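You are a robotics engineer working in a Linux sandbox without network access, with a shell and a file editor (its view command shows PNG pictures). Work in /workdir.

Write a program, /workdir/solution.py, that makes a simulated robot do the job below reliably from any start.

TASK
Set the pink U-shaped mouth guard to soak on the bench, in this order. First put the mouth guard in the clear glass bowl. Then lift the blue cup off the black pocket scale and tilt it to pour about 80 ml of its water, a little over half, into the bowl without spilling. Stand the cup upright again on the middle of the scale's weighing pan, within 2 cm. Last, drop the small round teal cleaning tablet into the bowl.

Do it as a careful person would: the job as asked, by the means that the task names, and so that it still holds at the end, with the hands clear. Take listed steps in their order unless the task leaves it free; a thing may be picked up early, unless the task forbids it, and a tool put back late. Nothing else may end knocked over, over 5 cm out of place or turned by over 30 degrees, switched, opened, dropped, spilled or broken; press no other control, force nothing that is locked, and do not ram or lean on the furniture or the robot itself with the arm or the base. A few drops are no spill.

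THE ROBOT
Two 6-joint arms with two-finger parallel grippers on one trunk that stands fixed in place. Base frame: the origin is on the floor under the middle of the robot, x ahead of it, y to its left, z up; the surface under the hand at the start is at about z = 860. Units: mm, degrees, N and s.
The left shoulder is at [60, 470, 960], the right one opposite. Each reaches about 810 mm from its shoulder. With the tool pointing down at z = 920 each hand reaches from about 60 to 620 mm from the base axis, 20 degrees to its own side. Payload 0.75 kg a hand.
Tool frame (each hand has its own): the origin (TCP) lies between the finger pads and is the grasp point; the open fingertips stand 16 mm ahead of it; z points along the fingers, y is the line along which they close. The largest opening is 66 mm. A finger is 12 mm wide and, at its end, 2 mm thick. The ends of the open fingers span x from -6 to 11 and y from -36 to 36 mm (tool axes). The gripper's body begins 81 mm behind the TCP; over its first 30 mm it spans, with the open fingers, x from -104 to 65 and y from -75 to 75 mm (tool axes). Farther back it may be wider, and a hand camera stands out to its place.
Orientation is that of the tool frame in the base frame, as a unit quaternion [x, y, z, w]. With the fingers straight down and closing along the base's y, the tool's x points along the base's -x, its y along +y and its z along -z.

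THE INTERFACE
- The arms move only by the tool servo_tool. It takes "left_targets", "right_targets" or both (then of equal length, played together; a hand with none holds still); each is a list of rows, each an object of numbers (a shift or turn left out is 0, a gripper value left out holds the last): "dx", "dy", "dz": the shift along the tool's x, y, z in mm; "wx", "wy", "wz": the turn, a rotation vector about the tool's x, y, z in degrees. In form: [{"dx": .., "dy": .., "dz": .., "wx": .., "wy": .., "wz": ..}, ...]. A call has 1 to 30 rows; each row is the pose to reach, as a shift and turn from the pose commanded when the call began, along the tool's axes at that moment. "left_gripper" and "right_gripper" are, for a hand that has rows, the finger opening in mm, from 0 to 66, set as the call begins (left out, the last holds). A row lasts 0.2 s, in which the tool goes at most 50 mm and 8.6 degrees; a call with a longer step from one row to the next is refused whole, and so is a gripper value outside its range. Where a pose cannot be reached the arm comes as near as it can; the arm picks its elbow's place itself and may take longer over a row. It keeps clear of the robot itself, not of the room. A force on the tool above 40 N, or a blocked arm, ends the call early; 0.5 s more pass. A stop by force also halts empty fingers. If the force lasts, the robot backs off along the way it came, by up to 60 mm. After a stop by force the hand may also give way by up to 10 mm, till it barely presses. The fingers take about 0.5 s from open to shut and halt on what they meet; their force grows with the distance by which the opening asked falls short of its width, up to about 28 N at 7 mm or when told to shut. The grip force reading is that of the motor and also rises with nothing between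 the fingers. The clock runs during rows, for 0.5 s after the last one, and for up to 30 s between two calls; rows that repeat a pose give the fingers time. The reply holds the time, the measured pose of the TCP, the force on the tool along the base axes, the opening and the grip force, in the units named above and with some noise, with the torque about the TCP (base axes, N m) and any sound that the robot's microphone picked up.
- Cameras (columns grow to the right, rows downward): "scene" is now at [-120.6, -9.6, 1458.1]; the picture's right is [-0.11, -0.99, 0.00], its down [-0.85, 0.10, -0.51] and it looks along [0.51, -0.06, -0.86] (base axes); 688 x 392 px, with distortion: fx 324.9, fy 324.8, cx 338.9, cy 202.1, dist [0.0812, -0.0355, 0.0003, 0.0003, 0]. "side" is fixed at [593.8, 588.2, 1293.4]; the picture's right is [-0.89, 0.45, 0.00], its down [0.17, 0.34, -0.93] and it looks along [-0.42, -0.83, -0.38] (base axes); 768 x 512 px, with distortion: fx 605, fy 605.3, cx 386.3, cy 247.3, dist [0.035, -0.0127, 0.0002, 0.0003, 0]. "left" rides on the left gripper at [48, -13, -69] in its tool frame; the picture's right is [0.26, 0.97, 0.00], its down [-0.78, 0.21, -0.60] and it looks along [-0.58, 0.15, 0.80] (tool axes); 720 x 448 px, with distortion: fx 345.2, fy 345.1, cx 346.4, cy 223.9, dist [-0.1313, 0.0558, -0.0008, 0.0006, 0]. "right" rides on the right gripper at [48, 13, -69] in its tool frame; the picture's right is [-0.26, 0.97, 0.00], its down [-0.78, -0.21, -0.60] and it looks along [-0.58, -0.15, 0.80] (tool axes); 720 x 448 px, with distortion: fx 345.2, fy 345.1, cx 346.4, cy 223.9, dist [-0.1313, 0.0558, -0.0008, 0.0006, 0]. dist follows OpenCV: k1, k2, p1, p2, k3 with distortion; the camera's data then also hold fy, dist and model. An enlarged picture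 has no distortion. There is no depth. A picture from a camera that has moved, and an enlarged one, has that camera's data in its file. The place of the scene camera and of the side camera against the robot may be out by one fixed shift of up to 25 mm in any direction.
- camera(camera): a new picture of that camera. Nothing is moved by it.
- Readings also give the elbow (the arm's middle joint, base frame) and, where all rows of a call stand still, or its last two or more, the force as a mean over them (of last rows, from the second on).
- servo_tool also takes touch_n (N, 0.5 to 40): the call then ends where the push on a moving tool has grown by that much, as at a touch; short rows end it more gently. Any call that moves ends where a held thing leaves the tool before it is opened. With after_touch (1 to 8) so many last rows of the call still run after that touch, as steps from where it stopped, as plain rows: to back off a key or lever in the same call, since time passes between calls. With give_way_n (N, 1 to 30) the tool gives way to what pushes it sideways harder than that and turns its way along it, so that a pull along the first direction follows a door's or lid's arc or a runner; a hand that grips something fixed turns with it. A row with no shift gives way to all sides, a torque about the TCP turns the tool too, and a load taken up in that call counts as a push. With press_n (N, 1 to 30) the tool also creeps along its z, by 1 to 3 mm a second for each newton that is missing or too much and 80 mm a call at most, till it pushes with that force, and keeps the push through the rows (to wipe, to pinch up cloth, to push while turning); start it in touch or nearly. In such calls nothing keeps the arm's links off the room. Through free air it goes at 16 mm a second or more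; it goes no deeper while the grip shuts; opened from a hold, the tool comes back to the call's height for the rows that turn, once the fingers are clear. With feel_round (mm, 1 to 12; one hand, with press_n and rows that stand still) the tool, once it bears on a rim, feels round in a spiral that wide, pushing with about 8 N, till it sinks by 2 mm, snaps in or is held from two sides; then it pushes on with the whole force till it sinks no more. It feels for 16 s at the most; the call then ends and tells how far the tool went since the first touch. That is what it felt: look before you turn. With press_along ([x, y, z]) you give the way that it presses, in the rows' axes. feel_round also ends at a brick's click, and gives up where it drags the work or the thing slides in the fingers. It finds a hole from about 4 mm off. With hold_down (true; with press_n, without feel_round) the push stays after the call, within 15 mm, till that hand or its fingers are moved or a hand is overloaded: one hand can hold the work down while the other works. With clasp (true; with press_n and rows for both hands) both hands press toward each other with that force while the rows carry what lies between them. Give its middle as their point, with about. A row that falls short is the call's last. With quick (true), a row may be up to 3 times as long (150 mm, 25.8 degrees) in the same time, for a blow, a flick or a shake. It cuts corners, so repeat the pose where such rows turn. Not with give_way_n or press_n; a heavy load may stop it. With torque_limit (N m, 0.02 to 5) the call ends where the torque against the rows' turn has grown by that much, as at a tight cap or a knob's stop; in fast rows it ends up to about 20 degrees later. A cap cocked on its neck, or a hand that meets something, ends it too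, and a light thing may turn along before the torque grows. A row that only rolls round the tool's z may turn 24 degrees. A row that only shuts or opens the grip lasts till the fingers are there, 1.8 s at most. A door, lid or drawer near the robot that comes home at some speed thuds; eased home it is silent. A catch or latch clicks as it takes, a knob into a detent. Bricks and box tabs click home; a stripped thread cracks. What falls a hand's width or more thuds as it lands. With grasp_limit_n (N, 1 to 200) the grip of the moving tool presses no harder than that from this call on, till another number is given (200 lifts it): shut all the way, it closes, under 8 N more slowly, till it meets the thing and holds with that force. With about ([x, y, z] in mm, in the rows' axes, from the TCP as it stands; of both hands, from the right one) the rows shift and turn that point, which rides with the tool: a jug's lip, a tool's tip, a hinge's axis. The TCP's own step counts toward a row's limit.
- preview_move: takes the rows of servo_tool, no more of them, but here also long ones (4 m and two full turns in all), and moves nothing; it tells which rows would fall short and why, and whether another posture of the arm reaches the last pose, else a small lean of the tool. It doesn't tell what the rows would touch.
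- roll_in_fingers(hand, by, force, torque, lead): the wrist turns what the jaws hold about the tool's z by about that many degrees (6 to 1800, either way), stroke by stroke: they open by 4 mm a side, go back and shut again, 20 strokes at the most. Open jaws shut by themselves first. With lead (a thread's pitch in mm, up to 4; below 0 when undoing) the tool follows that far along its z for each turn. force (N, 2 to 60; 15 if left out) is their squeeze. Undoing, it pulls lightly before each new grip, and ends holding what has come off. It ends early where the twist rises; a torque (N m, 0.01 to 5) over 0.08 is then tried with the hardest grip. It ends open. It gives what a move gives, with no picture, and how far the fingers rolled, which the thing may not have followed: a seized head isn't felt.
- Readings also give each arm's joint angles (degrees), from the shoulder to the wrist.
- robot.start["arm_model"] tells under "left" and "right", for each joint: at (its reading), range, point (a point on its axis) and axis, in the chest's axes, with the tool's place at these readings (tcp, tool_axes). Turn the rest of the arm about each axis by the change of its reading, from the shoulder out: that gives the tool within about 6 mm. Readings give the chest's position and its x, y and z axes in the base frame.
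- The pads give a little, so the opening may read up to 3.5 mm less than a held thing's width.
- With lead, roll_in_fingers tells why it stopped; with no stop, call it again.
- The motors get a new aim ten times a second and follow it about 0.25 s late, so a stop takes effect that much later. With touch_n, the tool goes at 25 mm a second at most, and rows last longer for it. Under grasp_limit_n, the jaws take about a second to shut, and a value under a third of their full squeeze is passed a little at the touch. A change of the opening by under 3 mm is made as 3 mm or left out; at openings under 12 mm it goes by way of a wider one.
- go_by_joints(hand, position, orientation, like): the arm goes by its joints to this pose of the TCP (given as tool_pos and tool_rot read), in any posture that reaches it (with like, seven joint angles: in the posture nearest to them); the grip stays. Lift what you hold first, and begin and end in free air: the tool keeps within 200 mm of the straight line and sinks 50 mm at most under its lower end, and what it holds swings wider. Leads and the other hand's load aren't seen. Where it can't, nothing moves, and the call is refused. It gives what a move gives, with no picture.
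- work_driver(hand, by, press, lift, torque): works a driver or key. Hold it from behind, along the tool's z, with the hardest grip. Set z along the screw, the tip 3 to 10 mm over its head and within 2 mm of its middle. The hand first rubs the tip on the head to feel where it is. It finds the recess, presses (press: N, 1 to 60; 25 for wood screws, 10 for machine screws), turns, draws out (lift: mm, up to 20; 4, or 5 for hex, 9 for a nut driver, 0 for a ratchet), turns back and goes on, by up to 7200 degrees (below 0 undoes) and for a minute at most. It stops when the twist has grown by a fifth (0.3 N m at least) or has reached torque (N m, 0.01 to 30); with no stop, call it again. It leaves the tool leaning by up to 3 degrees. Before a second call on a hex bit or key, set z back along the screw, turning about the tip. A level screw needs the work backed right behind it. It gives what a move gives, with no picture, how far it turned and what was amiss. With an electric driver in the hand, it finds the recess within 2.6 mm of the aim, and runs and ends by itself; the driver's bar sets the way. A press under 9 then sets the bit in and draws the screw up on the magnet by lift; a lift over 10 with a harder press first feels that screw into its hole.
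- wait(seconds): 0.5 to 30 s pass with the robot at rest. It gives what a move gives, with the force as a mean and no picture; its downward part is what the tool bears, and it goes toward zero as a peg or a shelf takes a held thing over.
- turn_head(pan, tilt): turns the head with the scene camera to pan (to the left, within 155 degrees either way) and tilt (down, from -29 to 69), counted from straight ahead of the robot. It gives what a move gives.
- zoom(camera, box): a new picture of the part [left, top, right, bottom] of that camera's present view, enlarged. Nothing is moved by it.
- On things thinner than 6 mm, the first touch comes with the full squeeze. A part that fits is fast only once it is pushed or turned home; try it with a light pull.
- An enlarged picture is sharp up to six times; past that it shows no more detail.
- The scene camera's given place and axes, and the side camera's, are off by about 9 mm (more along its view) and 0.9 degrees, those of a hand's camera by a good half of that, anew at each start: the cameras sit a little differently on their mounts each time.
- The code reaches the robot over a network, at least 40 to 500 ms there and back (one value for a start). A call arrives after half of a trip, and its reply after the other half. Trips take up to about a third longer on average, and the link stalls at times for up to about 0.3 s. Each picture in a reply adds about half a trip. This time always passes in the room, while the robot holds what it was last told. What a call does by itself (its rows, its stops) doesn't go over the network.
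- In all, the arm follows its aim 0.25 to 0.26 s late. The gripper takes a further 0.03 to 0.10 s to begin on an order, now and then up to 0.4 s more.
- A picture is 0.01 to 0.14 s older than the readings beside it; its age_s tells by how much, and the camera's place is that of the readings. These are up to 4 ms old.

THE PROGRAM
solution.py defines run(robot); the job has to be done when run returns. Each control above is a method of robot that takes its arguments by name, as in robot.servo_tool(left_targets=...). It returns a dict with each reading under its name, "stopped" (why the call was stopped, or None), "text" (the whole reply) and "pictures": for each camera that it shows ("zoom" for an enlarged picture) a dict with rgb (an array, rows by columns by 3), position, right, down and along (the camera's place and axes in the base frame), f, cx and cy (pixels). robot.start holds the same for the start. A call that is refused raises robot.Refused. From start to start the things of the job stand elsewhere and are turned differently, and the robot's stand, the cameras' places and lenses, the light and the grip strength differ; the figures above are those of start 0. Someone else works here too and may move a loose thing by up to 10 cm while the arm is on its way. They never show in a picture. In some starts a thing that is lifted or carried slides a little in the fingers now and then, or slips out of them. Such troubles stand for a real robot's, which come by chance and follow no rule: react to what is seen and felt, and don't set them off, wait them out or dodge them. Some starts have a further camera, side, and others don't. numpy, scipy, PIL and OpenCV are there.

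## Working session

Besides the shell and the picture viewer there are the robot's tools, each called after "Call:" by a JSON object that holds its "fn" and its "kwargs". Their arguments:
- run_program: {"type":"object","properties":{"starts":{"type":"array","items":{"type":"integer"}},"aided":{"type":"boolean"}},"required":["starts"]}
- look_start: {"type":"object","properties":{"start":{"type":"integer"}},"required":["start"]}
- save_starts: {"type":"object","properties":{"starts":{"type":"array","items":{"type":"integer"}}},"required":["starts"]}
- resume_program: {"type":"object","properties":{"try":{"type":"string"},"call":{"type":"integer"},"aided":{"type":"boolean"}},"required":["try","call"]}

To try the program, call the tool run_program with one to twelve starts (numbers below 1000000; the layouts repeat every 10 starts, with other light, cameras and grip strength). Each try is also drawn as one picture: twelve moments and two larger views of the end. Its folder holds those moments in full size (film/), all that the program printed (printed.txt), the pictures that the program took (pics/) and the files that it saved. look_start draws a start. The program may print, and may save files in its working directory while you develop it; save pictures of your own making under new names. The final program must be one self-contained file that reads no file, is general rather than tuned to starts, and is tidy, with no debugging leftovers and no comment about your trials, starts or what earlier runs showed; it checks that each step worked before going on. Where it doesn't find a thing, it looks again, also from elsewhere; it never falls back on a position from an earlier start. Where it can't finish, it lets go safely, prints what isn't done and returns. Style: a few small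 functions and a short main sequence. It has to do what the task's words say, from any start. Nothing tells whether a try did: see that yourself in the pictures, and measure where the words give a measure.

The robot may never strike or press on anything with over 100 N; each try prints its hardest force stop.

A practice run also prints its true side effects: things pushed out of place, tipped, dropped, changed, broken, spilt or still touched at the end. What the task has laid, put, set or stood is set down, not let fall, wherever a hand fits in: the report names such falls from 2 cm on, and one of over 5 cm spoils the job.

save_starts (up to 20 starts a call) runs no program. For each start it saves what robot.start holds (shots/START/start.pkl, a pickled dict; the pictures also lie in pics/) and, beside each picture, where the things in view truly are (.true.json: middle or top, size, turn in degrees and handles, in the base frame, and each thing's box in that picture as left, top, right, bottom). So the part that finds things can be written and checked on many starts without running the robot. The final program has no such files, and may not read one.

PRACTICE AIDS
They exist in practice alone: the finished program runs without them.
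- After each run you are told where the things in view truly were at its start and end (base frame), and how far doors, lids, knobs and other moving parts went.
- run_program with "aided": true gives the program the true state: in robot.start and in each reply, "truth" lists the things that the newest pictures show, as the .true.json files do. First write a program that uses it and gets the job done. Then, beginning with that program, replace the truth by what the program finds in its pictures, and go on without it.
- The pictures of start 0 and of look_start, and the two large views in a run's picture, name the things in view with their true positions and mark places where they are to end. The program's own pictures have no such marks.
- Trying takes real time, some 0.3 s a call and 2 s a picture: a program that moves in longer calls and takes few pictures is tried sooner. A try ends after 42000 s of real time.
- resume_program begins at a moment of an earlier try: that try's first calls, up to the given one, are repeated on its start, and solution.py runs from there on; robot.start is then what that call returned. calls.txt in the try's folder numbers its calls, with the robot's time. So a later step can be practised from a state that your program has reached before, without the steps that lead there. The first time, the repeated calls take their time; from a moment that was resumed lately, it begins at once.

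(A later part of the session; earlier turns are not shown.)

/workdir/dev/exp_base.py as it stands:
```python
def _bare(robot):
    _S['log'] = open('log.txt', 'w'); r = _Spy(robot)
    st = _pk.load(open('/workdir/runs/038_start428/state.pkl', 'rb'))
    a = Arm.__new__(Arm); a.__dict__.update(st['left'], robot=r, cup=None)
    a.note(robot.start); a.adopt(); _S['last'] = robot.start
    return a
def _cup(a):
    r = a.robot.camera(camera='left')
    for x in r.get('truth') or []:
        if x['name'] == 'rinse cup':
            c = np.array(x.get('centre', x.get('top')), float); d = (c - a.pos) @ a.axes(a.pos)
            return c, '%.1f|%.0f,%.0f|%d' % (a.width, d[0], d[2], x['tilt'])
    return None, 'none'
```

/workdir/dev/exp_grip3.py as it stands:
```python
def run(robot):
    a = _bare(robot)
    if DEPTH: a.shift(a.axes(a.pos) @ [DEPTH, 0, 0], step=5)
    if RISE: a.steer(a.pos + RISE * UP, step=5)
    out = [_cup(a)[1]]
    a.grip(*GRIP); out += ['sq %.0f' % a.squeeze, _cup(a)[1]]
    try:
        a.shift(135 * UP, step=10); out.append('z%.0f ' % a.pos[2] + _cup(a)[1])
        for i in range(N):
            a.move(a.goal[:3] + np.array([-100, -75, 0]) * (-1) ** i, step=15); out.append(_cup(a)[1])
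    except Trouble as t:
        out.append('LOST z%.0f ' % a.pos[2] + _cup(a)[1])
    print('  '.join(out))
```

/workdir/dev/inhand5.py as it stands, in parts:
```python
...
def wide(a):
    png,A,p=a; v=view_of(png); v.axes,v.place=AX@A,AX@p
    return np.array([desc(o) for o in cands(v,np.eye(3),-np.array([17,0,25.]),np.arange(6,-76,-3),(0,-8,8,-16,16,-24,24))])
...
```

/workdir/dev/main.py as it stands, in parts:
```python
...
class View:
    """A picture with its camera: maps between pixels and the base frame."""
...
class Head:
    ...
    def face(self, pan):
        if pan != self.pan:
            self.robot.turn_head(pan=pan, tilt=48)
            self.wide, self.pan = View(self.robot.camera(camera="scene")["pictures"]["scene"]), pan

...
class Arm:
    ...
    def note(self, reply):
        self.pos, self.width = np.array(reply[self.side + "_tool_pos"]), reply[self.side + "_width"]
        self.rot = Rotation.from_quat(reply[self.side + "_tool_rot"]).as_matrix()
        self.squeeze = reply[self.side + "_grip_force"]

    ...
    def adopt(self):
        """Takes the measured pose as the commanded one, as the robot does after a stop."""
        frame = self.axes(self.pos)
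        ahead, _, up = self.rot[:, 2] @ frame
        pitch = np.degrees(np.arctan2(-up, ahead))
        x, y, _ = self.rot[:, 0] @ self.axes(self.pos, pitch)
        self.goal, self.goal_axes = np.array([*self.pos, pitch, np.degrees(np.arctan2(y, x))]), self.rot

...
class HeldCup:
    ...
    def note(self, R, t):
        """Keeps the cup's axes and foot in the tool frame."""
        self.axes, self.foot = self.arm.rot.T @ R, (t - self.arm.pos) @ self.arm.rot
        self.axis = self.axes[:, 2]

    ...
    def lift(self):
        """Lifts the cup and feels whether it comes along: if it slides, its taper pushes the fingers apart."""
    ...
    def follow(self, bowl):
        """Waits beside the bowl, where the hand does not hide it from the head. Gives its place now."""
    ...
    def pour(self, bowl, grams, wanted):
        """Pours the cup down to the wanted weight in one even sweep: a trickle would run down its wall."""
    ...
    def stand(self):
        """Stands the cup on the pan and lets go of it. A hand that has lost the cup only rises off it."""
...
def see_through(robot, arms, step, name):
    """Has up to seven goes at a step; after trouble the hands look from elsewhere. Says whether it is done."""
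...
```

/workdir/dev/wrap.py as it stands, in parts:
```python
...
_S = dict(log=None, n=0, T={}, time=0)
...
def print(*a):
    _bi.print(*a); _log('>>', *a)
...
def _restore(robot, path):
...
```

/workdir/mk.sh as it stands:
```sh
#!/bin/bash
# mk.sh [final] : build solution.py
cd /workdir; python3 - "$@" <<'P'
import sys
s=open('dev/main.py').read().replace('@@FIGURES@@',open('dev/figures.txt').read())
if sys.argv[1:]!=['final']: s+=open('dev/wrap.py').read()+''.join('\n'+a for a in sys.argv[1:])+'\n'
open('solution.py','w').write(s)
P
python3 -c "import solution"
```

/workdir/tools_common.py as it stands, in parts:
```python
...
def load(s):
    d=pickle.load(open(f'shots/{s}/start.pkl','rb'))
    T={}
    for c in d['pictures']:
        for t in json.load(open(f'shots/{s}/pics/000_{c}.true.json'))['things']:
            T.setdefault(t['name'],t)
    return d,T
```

```bash
cd /workdir/runs; for f in $(grep -l "left the tool\|slipped" */log.txt); do echo "== $f"; awk '/grip \(0/{g=$0; b=""} /^#/{b=b "|" $1 " " $3 " " $5 $6 " " $7 " " $8} /STOPPED.*left the tool/{print "  ", substr(b,1,420); print "  ", substr($0,1,50); getline; getline; print "  ", substr($0,1,90)}' $f; done 2>/dev/null | cut -c1-430 | head -70; for d in 04[0-9]* 05[0-5]*; do echo "$d $(tail -1 $d/solution.py | cut -c1-50): $(cut -c1-170 $d/printed.txt | head -2)"; done
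```

```text
== 019_start1/log.txt
   |#120 grip 15)pos [ 489.8|#121 pinch [492.1 -263.5 986.1]|#123 let_go_in_bowl [468.925.9 993.1] att|#125 let_go_in_bowl [469.841.4 968.5] att|#127 let_go_in_bowl [489.761.5 933.7] att|#129 clear [471.4 39.5 1031.1]|#130 park [304.3 -469. 1149.5]|#134 let_go_in_bowl [463.427. 996.8] att|#136 let_go_in_bowl [475.543.5 962.4] att|#138 let_go_in_bowl [489.861.9 936.2] att|#140 clear [471.1 40.7 1032.
      STOPPED stopped in row 6 (right hand): the held
      TEXT stopped in row 6 (right hand): the held thing left the tool; the commanded pose is
== 038_start426/log.txt
   |#74 grip 10)pos [444.7 74.8|#76 lift [446.3 75.1 1010.
      STOPPED stopped in row 8 (left hand): the held 
   #79 l follow pos [ 358.2   10.1 1003.5] att [35.4 -0.7] lag [0. 0. 0.] w 37.5 F [-1.  2.  
== 038_start428/log.txt
   |#74 grip 10)pos [449.9 147.1|#76 lift [451.2 147.4 1010.7]|#79 follow [412.5120.1 994.9] att
      STOPPED stopped in row 5 (left hand): the held 
      TEXT stopped in row 5 (left hand): the held thing left the tool; the commanded pose is 
== 038_start429/log.txt
   |#74 grip 10)pos [398.9 222.2
      STOPPED stopped in row 10 (left hand): the held
   #76 l lift pos [401.5 223.1 978. ] att [36.9 -0.9] lag [0. 0. 0.] w 28.1 F [-1.  0.  1.]
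== 039_start426/log.txt
   |#3 grip 10)pos [444.7 74.8|#6 <module> [444.5 74. 1010.1]
      STOPPED stopped in row 9 (left hand): the held 
      TEXT stopped in row 9 (left hand): the held thing left the tool; the commanded pose is 
== 042_start429/log.txt
   |#4 grip 200)pos [399.4 225.2
      STOPPED stopped in row 10 (left hand): the held
         true c [400. 223. 911.] tilt 87 #7
== 043_start425/log.txt
   |#4 grip 200)pos [388.1 159.7
      STOPPED stopped in row 14 (left hand): the held
         true c [417.  78. 913.] tilt 45 #7
== 044_start428/log.txt
   |#4 grip 200)pos [449.4 149.4|#7 <module> [449.6 150.7 1012.8]
      STOPPED stopped in row 4 (left hand): the held 
         true c [508. -96. 893.] tilt 87 #10
== 048_start428/log.txt
   |#3 grip 16)pos [449.8 146.8
      STOPPED stopped in row 14 (left hand): the held
         true c [ 723. -336.  894.] tilt 85 #5
== 052_start429/log.txt
   |#5 grip 16)pos [406.6 209.5|#7 <module> [409.3 207.6 1048.2]|#9 <module> [313. 131.8 1057.2]|#11 <module> [405. 208.6 1062.6]
      STOPPED stopped in row 1 (left hand): the held 
         true c [408. 116. 892.] tilt 87 #13
== 056_start204/log.txt
   |#145 grip 15)pos [400.2 -87.8|#146 pinch [400.8-86.2 988.4] att
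      STOPPED stopped in row 20 (right hand): the hel
   #148 r let_go_in_bowl pos [ 411.5   75.5 1000.8] att [39.6 89.5] lag [0. 0. 0.] w 0.0 F [ 
== 061_start758/log.txt
   |#75 grip 16)pos [460. 130.5
      STOPPED stopped in row 14 (left hand): the held
   #77 l lift pos [ 462.7  129.6 1023.5] att [36.6 -2.2] lag [0. 0. 0.] w 0.0 F [ 1. -2.  1.]
== 062_start758/log.txt
   |#2 <module> [457.4132.6 909.2] att|#4 <module> [459.3131.9 925.7] att|#6 <module> [458.8132.7 937.4] att|#8 <module> [459.5132.4 957.1] att|#10 <module> [461.5131.5 984.1] att
      STOPPED stopped in row 3 (left hand): the held 
         true c [442. 139. 934.] tilt 24 #12
== 064_start751/log.txt
   |#75 grip 16)pos [495.1 198.8|#77 lift [493.7199. 908. ]|#78 lift [492.3199.8 919.5] att|#79 lift [492.9199.5 935.9] att|#80 lift [493.4200.1 951.6] att|#81 lift [494.1199.7 969.2] att
      STOPPED stopped in row 2 (left hand): the held 
         true c [488. 211. 934.] tilt 27 #82
040_start426 FORCE, DEPTH, N = 200, 0, 6: before t None w 66.0 sq 0.0 cup in level frame [-6.7 -0.4 24.6] {'yaw': -96.0, 'tilt': 0}
grip t None w 58.3 sq 23.4 cup in level frame [-7.3 -1.1 24.8] {'yaw': -96.0, 'tilt': 0}
041_start426 N = 8; CASES = [(200, 6, 22, 35), (200, -2, 22, 35: (200, 6, 22, 35) 58.0|-9,26|0  58.0|-6,30|2  wait 58.0|-6,30|2  56.6|-11,30|1  55.3|-14,32|2  55.3|-14,31|1  55.3|-14,31|1
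(200, -2, 22, 35) 58.5|3,29|1  58.5|5,33|2  wait 58.5|5,33|1  58.5|5,33|1  58.5|5,33|1  58.5|4,33|1  58.5|4,33|1
042_start429 FORCE, DEPTH, N = 200, -5, 6: before t None w 65.9 sq 0.0 cup in level frame [ 4.2 -4.2 29.8] {'yaw': -85.0, 'tilt': 0}
grip t None w 59.0 sq 22.7 cup in level frame [ 4.1 -3.3 29.8] {'yaw': -86.0, 'tilt': 0}
043_start425 FORCE, DEPTH, N = 200, -5, 6: before t None w 66.0 sq 0.2 cup in level frame [-4.   4.5 27.3] {'yaw': -86.0, 'tilt': 0}
grip t None w 59.2 sq 33.1 cup in level frame [-3.9  4.1 27.9] {'yaw': -87.0, 'tilt': 0}
044_start428 FORCE, DEPTH, N = 200, -5, 6: before t None w 66.0 sq 0.1 cup in level frame [  9.5 -12.1  29.4] {'yaw': -96.0, 'tilt': 0}
grip t None w 58.2 sq 33.2 cup in level frame [  9.3 -10.6  29.6] {'yaw': -95.0, 'tilt': 0}
045_start429 N, DEPTH, GRIP = 2, 0, (0, 16): sq 14  58.7|2,30|1  z898 58.7|3,29|1  z899 58.7|4,30|3  z909 58.7|4,29|3  z920 58.7|2,29|3  z930 58.7|3,29|3  z940 58.7|3,28|3  z949 58.7|3,28|3  z959 58.7|2,27|3  z969 5
046_start429 N, DEPTH, RISE, GRIP = 6, 0, 0, (0, 16): 65.9|3,30|0  sq 15  58.7|2,30|1  z1013 58.7|2,26|4  58.7|-1,25|3  58.7|1,25|2  58.7|-0,25|3  58.3|-4,25|3  57.2|-4,25|4  56.5|-8,25|3
047_start425 N, DEPTH, RISE, GRIP = 6, 0, 0, (0, 16): 66.0|-4,26|0  sq 16  59.0|-6,26|1  z1015 62.4|-16,-25|3  61.8|-15,-25|6  61.8|-16,-24|6  61.8|-15,-25|6  61.8|-16,-25|6  61.7|-14,-25|8  61.7|-15,-25|9
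048_start428 N, DEPTH, RISE, GRIP = 6, 0, 0, (0, 16): 66.0|8,27|0  sq 16  58.5|8,27|0  LOST z1016 29.4|552,-123|86
049_start426 N, DEPTH, RISE, GRIP = 6, 0, 0, (0, 16): 66.0|-7,25|0  sq 14  58.4|-8,25|0  z1010 58.4|-6,29|1  58.4|-4,30|1  58.4|-6,29|1  58.4|-4,30|1  58.4|-6,29|1  58.4|-5,30|1  58.4|-6,30|1
050_start428 N, DEPTH, RISE, GRIP = 6, 16, 35, (0, 16): 66.0|-5,12|0  sq 15  57.2|-6,11|0  z1045 57.2|-8,6|2  57.2|-10,5|2  56.9|-9,5|1  56.9|-10,4|3  56.9|-10,6|1  56.9|-10,5|3  56.9|-10,6|1
051_start425 N, DEPTH, RISE, GRIP = 6, 16, 35, (0, 16): 66.0|-18,9|0  sq 16  59.3|-18,8|1  z1049 59.3|-17,10|2  59.3|-16,10|2  59.3|-17,9|1  59.3|-16,10|1  59.3|-17,10|1  59.3|-17,10|1  59.3|-17,10|1
052_start429 N, DEPTH, RISE, GRIP = 6, 16, 35, (0, 16): 65.9|-9,9|0  sq 14  58.7|-10,9|2  z1048 62.6|-9,-50|22  62.6|-9,-51|23  62.3|-14,-68|24  LOST z1064 14.8|78,-172|87
053_start426 N, DEPTH, RISE, GRIP = 6, 16, 35, (0, 16): 66.0|-17,13|0  sq 14  57.3|-18,12|1  z1044 57.3|-16,16|1  57.3|-15,16|1  57.3|-16,16|2  57.3|-14,17|1  57.3|-17,15|2  57.3|-15,17|2  57.3|-16,16|1
054_start426 PITCH, DEPTHS, HS = 35, (-10, -3, 4, 11, 18, 25, 3: -12,19:58.2  -11,30:59.8  -9,40:60.9  -10,51:62.4  -10,60:63.5  -9,71:64.8  -7,76:65.5(7)  -6,77:65.5(7)
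-5,17:58.6  0,34:60.1  -7,35:60.1  -10,77:65.6  -9,77:65.7(5)  -8,76:65.6(5)  -8,76:65.6(5)  -8,76:65.5(7)
055_start425 : Poured 78 g; the cup stands 1 mm off the middle.
Done.
055_start426 : Poured 79 g; the cup stands 1 mm off the middle.
Done.
055_start428 : Trouble in pouring the water and standing the cup back: the cup is not to be seen.
Trouble in pouring the water and standing the cup back: the cup is not to be seen.
055_start429 : Trouble in pouring the water and standing the cup back: the bowl was moved.
Poured 70 g; the cup stands 6 mm off the middle.
```

```bash
cd /workdir; ./mk.sh "$(cat dev/exp_base.py dev/exp_grip3.py)" "N, DEPTH, RISE, GRIP = 6, 0, 0, (0, 200)"
```

```text
(no output)
```

Call:
{"fn": "resume_program", "kwargs": {"try": "061_start751", "call": 73, "aided": true}}

```text
start 751: the program ran to its end; ended at 120 s after 18 calls; force stops 0; side effects: rinse cup is still touched; picture: runs/065_start751/film.png
truly, at the start (base frame, mm): mouth guard middle [395.0, -142.0, 865.0], turned 158.0 degrees; glass blending bowl middle [491.0, 72.0, 885.0], turned 76.0 degrees; rinse cup middle [478.0, 217.0, 927.0], turned -94.0 degrees; pocket scale pan top [478.0, 217.0, 879.0], turned -94.0 degrees; cleaning tablet middle [492.0, -259.0, 864.0], turned 76.0 degrees; tare button middle [412.0, 187.0, 879.0], slid to -0.0 (shut 0.0, open 3.0); pocket scale middle [458.0, 218.0, 869.0], turned -94.0 degrees; lipstick cap middle [645.0, 165.0, 910.0], turned -94.0 degrees; lipstick middle [645.0, 165.0, 893.0], turned -94.0 degrees; bronzer compact lid middle [638.0, 65.0, 872.0], turned to -0.0 degrees (shut 0.0, open 120.0); bronzer compact middle [638.0, 65.0, 864.0], turned -94.0 degrees; battery test button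 middle [605.0, -240.0, 883.0], slid to -0.0 (shut 0.0, open 3.0)
truly, at the end (base frame, mm): mouth guard middle [500.0, 74.0, 870.0], turned 144.0 degrees; glass blending bowl middle [491.0, 72.0, 885.0], turned 76.0 degrees; rinse cup middle [475.0, 220.0, 1007.0], turned -100.0 degrees; pocket scale pan top [478.0, 217.0, 879.0], turned -94.0 degrees; cleaning tablet middle [492.0, -259.0, 864.0], turned 76.0 degrees; pocket scale middle [458.0, 218.0, 869.0], turned -94.0 degrees; tare button middle [412.0, 187.0, 879.0], slid to -0.0 (shut 0.0, open 3.0); lipstick cap middle [645.0, 165.0, 910.0], turned -94.0 degrees; lipstick middle [645.0, 165.0, 893.0], turned -94.0 degrees; bronzer compact lid middle [638.0, 65.0, 872.0], turned to -0.0 degrees (shut 0.0, open 120.0); bronzer compact middle [638.0, 65.0, 864.0], turned -94.0 degrees; comb middle [724.0, 220.0, 862.0], turned -4.0 degrees; bangle middle [650.0, 383.0, 867.0], turned -94.0 degrees; jewelry dish middle [651.0, 405.0, 868.0], turned -94.0 degrees; toothbrush middle [745.0, 97.0, 868.0], turned -4.0 degrees; silver ring middle [636.0, 447.0, 867.0], turned -94.0 degrees
truly, parts that move: tare button slides from 0 (shut) to 3 (open) mm: -0 at the start, -0 to -0 on the way, -0 at the end; bronzer compact lid turns from 0 (shut) to 120 (open) degrees: -0 at the start, -0 to -0 on the way, -0 at the end; battery test button slides from 0 (shut) to 3 (open) mm: -0 at the start, -0 to -0 on the way, -0 at the end; saturday morning lid turns from 0 (shut) to 110 (open) degrees: -0 at the start, -0 to -0 on the way, -0 at the end; friday morning lid turns from 0 (shut) to 110 (open) degrees: -0 at the start, -0 to -0 on the way, -0 at the end; thursday morning lid turns from 0 (shut) to 110 (open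) degrees: -0 at the start, -0 to -0 on the way, -0 at the end; wednesday morning lid turns from 0 (shut) to 110 (open) degrees: -0 at the start, -0 to -0 on the way, -0 at the end; tuesday morning lid turns from 0 (shut) to 110 (open) degrees: -0 at the start, -0 to -0 on the way, -0 at the end
65.9|-19,20|0  sq 25  56.4|-20,20|0  z1018 59.4|-19,-26|28  59.4|-18,-25|29  58.6|-20,-26|31  58.6|-20,-26|30  57.8|-22,-27|34  57.8|-22,-26|32  56.4|-27,-30|37
```

Call:
{"fn": "resume_program", "kwargs": {"try": "061_start758", "call": 73, "aided": true}}

```text
start 758: the program ran to its end; ended at 120 s after 6 calls; force stops 0; side effects: something was spilt; picture: runs/066_start758/film.png
truly, at the start (base frame, mm): mouth guard middle [281.0, -207.0, 865.0], turned 0.0 degrees; glass blending bowl middle [417.0, -36.0, 885.0], turned 127.0 degrees; rinse cup middle [444.0, 135.0, 927.0], turned -96.0 degrees; pocket scale pan top [444.0, 135.0, 879.0], turned -96.0 degrees; cleaning tablet middle [441.0, -192.0, 864.0], turned -107.0 degrees; tare button middle [377.0, 108.0, 879.0], slid to -0.0 (shut 0.0, open 3.0); pocket scale middle [424.0, 137.0, 869.0], turned -96.0 degrees; lipstick cap middle [609.0, 79.0, 910.0], turned -96.0 degrees; lipstick middle [609.0, 79.0, 893.0], turned -96.0 degrees; bronzer compact lid middle [599.0, -21.0, 872.0], turned to -0.0 degrees (shut 0.0, open 120.0); bronzer compact middle [599.0, -21.0, 864.0], turned -96.0 degrees; battery test button middle [557.0, -325.0, 883.0], slid to -0.0 (shut 0.0, open 3.0)
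truly, at the end (base frame, mm): mouth guard middle [415.0, -42.0, 870.0], turned 134.0 degrees; glass blending bowl middle [414.0, -39.0, 885.0], turned 126.0 degrees; rinse cup middle [451.0, 119.0, 927.0], turned -111.0 degrees; pocket scale pan top [444.0, 135.0, 879.0], turned -96.0 degrees; cleaning tablet middle [441.0, -192.0, 864.0], turned -107.0 degrees; pocket scale middle [424.0, 137.0, 869.0], turned -96.0 degrees; tare button middle [377.0, 108.0, 879.0], slid to -0.0 (shut 0.0, open 3.0); lipstick cap middle [609.0, 79.0, 910.0], turned -96.0 degrees; lipstick middle [609.0, 79.0, 893.0], turned -96.0 degrees; bronzer compact lid middle [599.0, -21.0, 872.0], turned to -0.0 degrees (shut 0.0, open 120.0); bronzer compact middle [599.0, -21.0, 864.0], turned -96.0 degrees; comb middle [690.0, 131.0, 862.0], turned -6.0 degrees; bangle middle [621.0, 296.0, 867.0], turned -96.0 degrees; jewelry dish middle [623.0, 318.0, 868.0], turned -96.0 degrees; toothbrush middle [707.0, 7.0, 868.0], turned -6.0 degrees; silver ring middle [609.0, 360.0, 867.0], turned -96.0 degrees
truly, parts that move: tare button slides from 0 (shut) to 3 (open) mm: -0 at the start, -0 to -0 on the way, -0 at the end; bronzer compact lid turns from 0 (shut) to 120 (open) degrees: -0 at the start, -0 to -0 on the way, -0 at the end; battery test button slides from 0 (shut) to 3 (open) mm: -0 at the start, -0 to -0 on the way, -0 at the end; wednesday morning lid turns from 0 (shut) to 110 (open) degrees: -0 at the start, -0 to -0 on the way, -0 at the end; tuesday morning lid turns from 0 (shut) to 110 (open) degrees: -0 at the start, -0 to -0 on the way, -0 at the end; thursday morning lid turns from 0 (shut) to 110 (open) degrees: -0 at the start, -0 to -0 on the way, -0 at the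 end; monday morning lid turns from 0 (shut) to 110 (open) degrees: -0 at the start, -0 to -0 on the way, -0 at the end; friday morning lid turns from 0 (shut) to 110 (open) degrees: -0 at the start, -0 to -0 on the way, -0 at the end
66.1|-7,20|0  sq 22  55.7|-8,20|0  LOST z1022 0.0|4,-95|0
```

```bash
cd /workdir; cat > dev/exp_from76.py <<'P'
def _from76(robot, d):
    import glob, json
    d = '/workdir/runs/' + d
    job, _ = _restore(robot, '/workdir/runs/061_start758/state.pkl'); _S['n'] = 76; _S['last'] = robot.start
    L = lambda n: _pk.load(open(glob.glob(d + '/v%03d_*' % n)[0], 'rb'))
    for a in (job.left, job.right): a.note(robot.start); a.adopt()
    a = job.left; v = L(70); raw = View(dict(json.load(open(sorted(glob.glob(d + '/pics/*_left.json'))[6])), rgb=np.zeros((2, 2, 3))))
    now = View(a.robot.camera(camera='left')['pictures']['left'])
    axes, place = now.axes @ raw.axes.T @ v['view']['axes'], now.place + now.axes @ raw.axes.T @ (v['view']['place'] - raw.place)
    a.mount = a.rot.T @ axes, a.rot.T @ (place - a.pos)
    job.head.pan = None; job.head.face(0); job.head.rise = L(54)['view']['place'][2] - job.head.wide.place[2]
    c, (R, t), foot = a.cup, v['out'], L(54)['out'][1]
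    c.offset, c.pan, c.stood = t - foot, L(54)['args'][1] + t - foot, R[:, 2]; c.up = L(62)['out'][0][:, 2] @ a.axes(a.pos); c.note(R, t); c.width = a.width
    job.full = 195
    return job, L(56)['out']
def run(robot):
    job, bowl = _from76(robot, '061_start751' if robot.start['left_tool_pos'][1] > 170 else '061_start758')
    c = job.left.cup
    try: c.lift(); c.pour(c.follow(bowl), 195, 115); c.stand()
    except Trouble as t: print('first', t)
    print(see_through(robot, (job.left, job.right), job.pour_water, 'pour'))
P
./mk.sh "$(cat dev/exp_from76.py)"
```

```text
(no output)
```

Call:
{"fn": "resume_program", "kwargs": {"try": "061_start751", "call": 76, "aided": true}}

```text
start 751: the program ran to its end; ended at 208 s after 115 calls; force stops 1, the hardest at 54 N; side effects: rinse cup is still touched; picture: runs/067_start751/film.png
truly, at the start (base frame, mm): mouth guard middle [395.0, -142.0, 865.0], turned 158.0 degrees; glass blending bowl middle [491.0, 72.0, 885.0], turned 76.0 degrees; rinse cup middle [478.0, 217.0, 927.0], turned -94.0 degrees; pocket scale pan top [478.0, 217.0, 879.0], turned -94.0 degrees; cleaning tablet middle [492.0, -259.0, 864.0], turned 76.0 degrees; tare button middle [412.0, 187.0, 879.0], slid to -0.0 (shut 0.0, open 3.0); pocket scale middle [458.0, 218.0, 869.0], turned -94.0 degrees; lipstick cap middle [645.0, 165.0, 910.0], turned -94.0 degrees; lipstick middle [645.0, 165.0, 893.0], turned -94.0 degrees; bronzer compact lid middle [638.0, 65.0, 872.0], turned to -0.0 degrees (shut 0.0, open 120.0); bronzer compact middle [638.0, 65.0, 864.0], turned -94.0 degrees; battery test button middle [605.0, -240.0, 883.0], slid to -0.0 (shut 0.0, open 3.0)
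truly, at the end (base frame, mm): mouth guard middle [500.0, 74.0, 870.0], turned 144.0 degrees; glass blending bowl middle [491.0, 72.0, 885.0], turned 76.0 degrees; rinse cup middle [289.0, 470.0, 1115.0], turned -93.0 degrees; pocket scale pan top [478.0, 217.0, 879.0], turned -94.0 degrees; cleaning tablet middle [492.0, -259.0, 864.0], turned 76.0 degrees; saturday morning lid middle [572.0, -490.0, 884.0], turned to -0.0 degrees (shut 0.0, open 110.0); friday morning lid middle [574.0, -464.0, 884.0], turned to -0.0 degrees (shut 0.0, open 110.0); thursday morning lid middle [576.0, -438.0, 884.0], turned to -0.0 degrees (shut 0.0, open 110.0); wednesday morning lid middle [577.0, -411.0, 884.0], turned to -0.0 degrees (shut 0.0, open 110.0); tuesday morning lid middle [579.0, -385.0, 884.0], turned to -0.0 degrees (shut 0.0, open 110.0); vitamin tablet middle [570.0, -561.0, 867.0], turned -94.0 degrees; morning pill organizer middle [580.0, -412.0, 871.0], turned -94.0 degrees; monday morning lid middle [581.0, -359.0, 884.0], turned to -0.0 degrees (shut 0.0, open 110.0); distilled water bottle cap middle [670.0, 524.0, 1021.0], turned -94.0 degrees; vitamin tablet middle [569.0, -589.0, 867.0], turned -94.0 degrees; tare button middle [412.0, 187.0, 879.0], slid to -0.0 (shut 0.0, open 3.0)
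truly, parts that move: tare button slides from 0 (shut) to 3 (open) mm: -0 at the start, -0 to -0 on the way, -0 at the end; bronzer compact lid turns from 0 (shut) to 120 (open) degrees: -0 at the start, -0 to -0 on the way, -0 at the end; battery test button slides from 0 (shut) to 3 (open) mm: -0 at the start, -0 to -0 on the way, -0 at the end; top middle bench drawer slides from 0 (shut) to 359 (open) mm: 0 at the start, 0 to 0 on the way, 0 at the end; saturday morning lid turns from 0 (shut) to 110 (open) degrees: -0 at the start, -0 to -0 on the way, -0 at the end; friday morning lid turns from 0 (shut) to 110 (open) degrees: -0 at the start, -0 to -0 on the way, -0 at the end; thursday morning lid turns from 0 (shut) to 110 (open) degrees: -0 at the start, -0 to -0 on the way, -0 at the end; wednesday morning lid turns from 0 (shut) to 110 (open) degrees: -0 at the start, -0 to -0 on the way, -0 at the end
first the cup has slid down in the fingers
Trouble in pour: the left arm was held up.
Trouble in pour: the cup is not to be seen.
Trouble in pour: the cup is not to be seen.
Trouble in pour: the cup is not to be seen.
Trouble in pour: the cup is not to be seen.
Trouble in pour: the cup is not to be seen.
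Trouble in pour: the cup is not to be seen.
False
```

Call:
{"fn": "resume_program", "kwargs": {"try": "061_start758", "call": 76, "aided": true}}

```text
start 758: the program ran to its end; ended at 275 s after 106 calls; force stops 0; side effects: none; picture: runs/068_start758/film.png
truly, at the start (base frame, mm): mouth guard middle [281.0, -207.0, 865.0], turned 0.0 degrees; glass blending bowl middle [417.0, -36.0, 885.0], turned 127.0 degrees; rinse cup middle [444.0, 135.0, 927.0], turned -96.0 degrees; pocket scale pan top [444.0, 135.0, 879.0], turned -96.0 degrees; cleaning tablet middle [441.0, -192.0, 864.0], turned -107.0 degrees; tare button middle [377.0, 108.0, 879.0], slid to -0.0 (shut 0.0, open 3.0); pocket scale middle [424.0, 137.0, 869.0], turned -96.0 degrees; lipstick cap middle [609.0, 79.0, 910.0], turned -96.0 degrees; lipstick middle [609.0, 79.0, 893.0], turned -96.0 degrees; bronzer compact lid middle [599.0, -21.0, 872.0], turned to -0.0 degrees (shut 0.0, open 120.0); bronzer compact middle [599.0, -21.0, 864.0], turned -96.0 degrees; battery test button middle [557.0, -325.0, 883.0], slid to -0.0 (shut 0.0, open 3.0)
truly, at the end (base frame, mm): mouth guard middle [407.0, -36.0, 877.0], turned 64.0 degrees; glass blending bowl middle [414.0, -40.0, 885.0], turned 126.0 degrees; rinse cup middle [442.0, 138.0, 927.0], turned -96.0 degrees; pocket scale pan top [444.0, 135.0, 879.0], turned -96.0 degrees; cleaning tablet middle [441.0, -192.0, 864.0], turned -107.0 degrees; wednesday morning lid middle [524.0, -496.0, 884.0], turned to -0.0 degrees (shut 0.0, open 110.0); tuesday morning lid middle [527.0, -470.0, 884.0], turned to -0.0 degrees (shut 0.0, open 110.0); thursday morning lid middle [522.0, -522.0, 884.0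], turned to -0.0 degrees (shut 0.0, open 110.0); monday morning lid middle [529.0, -443.0, 884.0], turned to -0.0 degrees (shut 0.0, open 110.0); friday morning lid middle [519.0, -548.0, 884.0], turned to -0.0 degrees (shut 0.0, open 110.0); sunday morning lid middle [532.0, -417.0, 884.0], turned to -0.0 degrees (shut 0.0, open 110.0); saturday morning lid middle [516.0, -575.0, 884.0], turned to -0.0 degrees (shut 0.0, open 110.0); morning pill organizer middle [527.0, -496.0, 871.0], turned -96.0 degrees; distilled water bottle cap middle [645.0, 437.0, 1021.0], turned -96.0 degrees; vitamin tablet middle [513.0, -646.0, 867.0], turned -96.0 degrees; battery test button middle [557.0, -325.0, 883.0], slid to -0.0 (shut 0.0, open 3.0)
truly, parts that move: tare button slides from 0 (shut) to 3 (open) mm: -0 at the start, -0 to -0 on the way, -0 at the end; bronzer compact lid turns from 0 (shut) to 120 (open) degrees: -0 at the start, -0 to -0 on the way, -0 at the end; battery test button slides from 0 (shut) to 3 (open) mm: -0 at the start, -0 to -0 on the way, -0 at the end; top middle bench drawer slides from 0 (shut) to 359 (open) mm: 0 at the start, 0 to 0 on the way, 0 at the end; wednesday morning lid turns from 0 (shut) to 110 (open) degrees: -0 at the start, -0 to -0 on the way, -0 at the end; tuesday morning lid turns from 0 (shut) to 110 (open) degrees: -0 at the start, -0 to -0 on the way, -0 at the end; thursday morning lid turns from 0 (shut) to 110 (open) degrees: -0 at the start, -0 to -0 on the way, -0 at the end; monday morning lid turns from 0 (shut) to 110 (open) degrees: -0 at the start, -0 to -0 on the way, -0 at the end
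first the cup has slid down in the fingers
Poured 77 g; the cup stands 2 mm off the middle.
True
```

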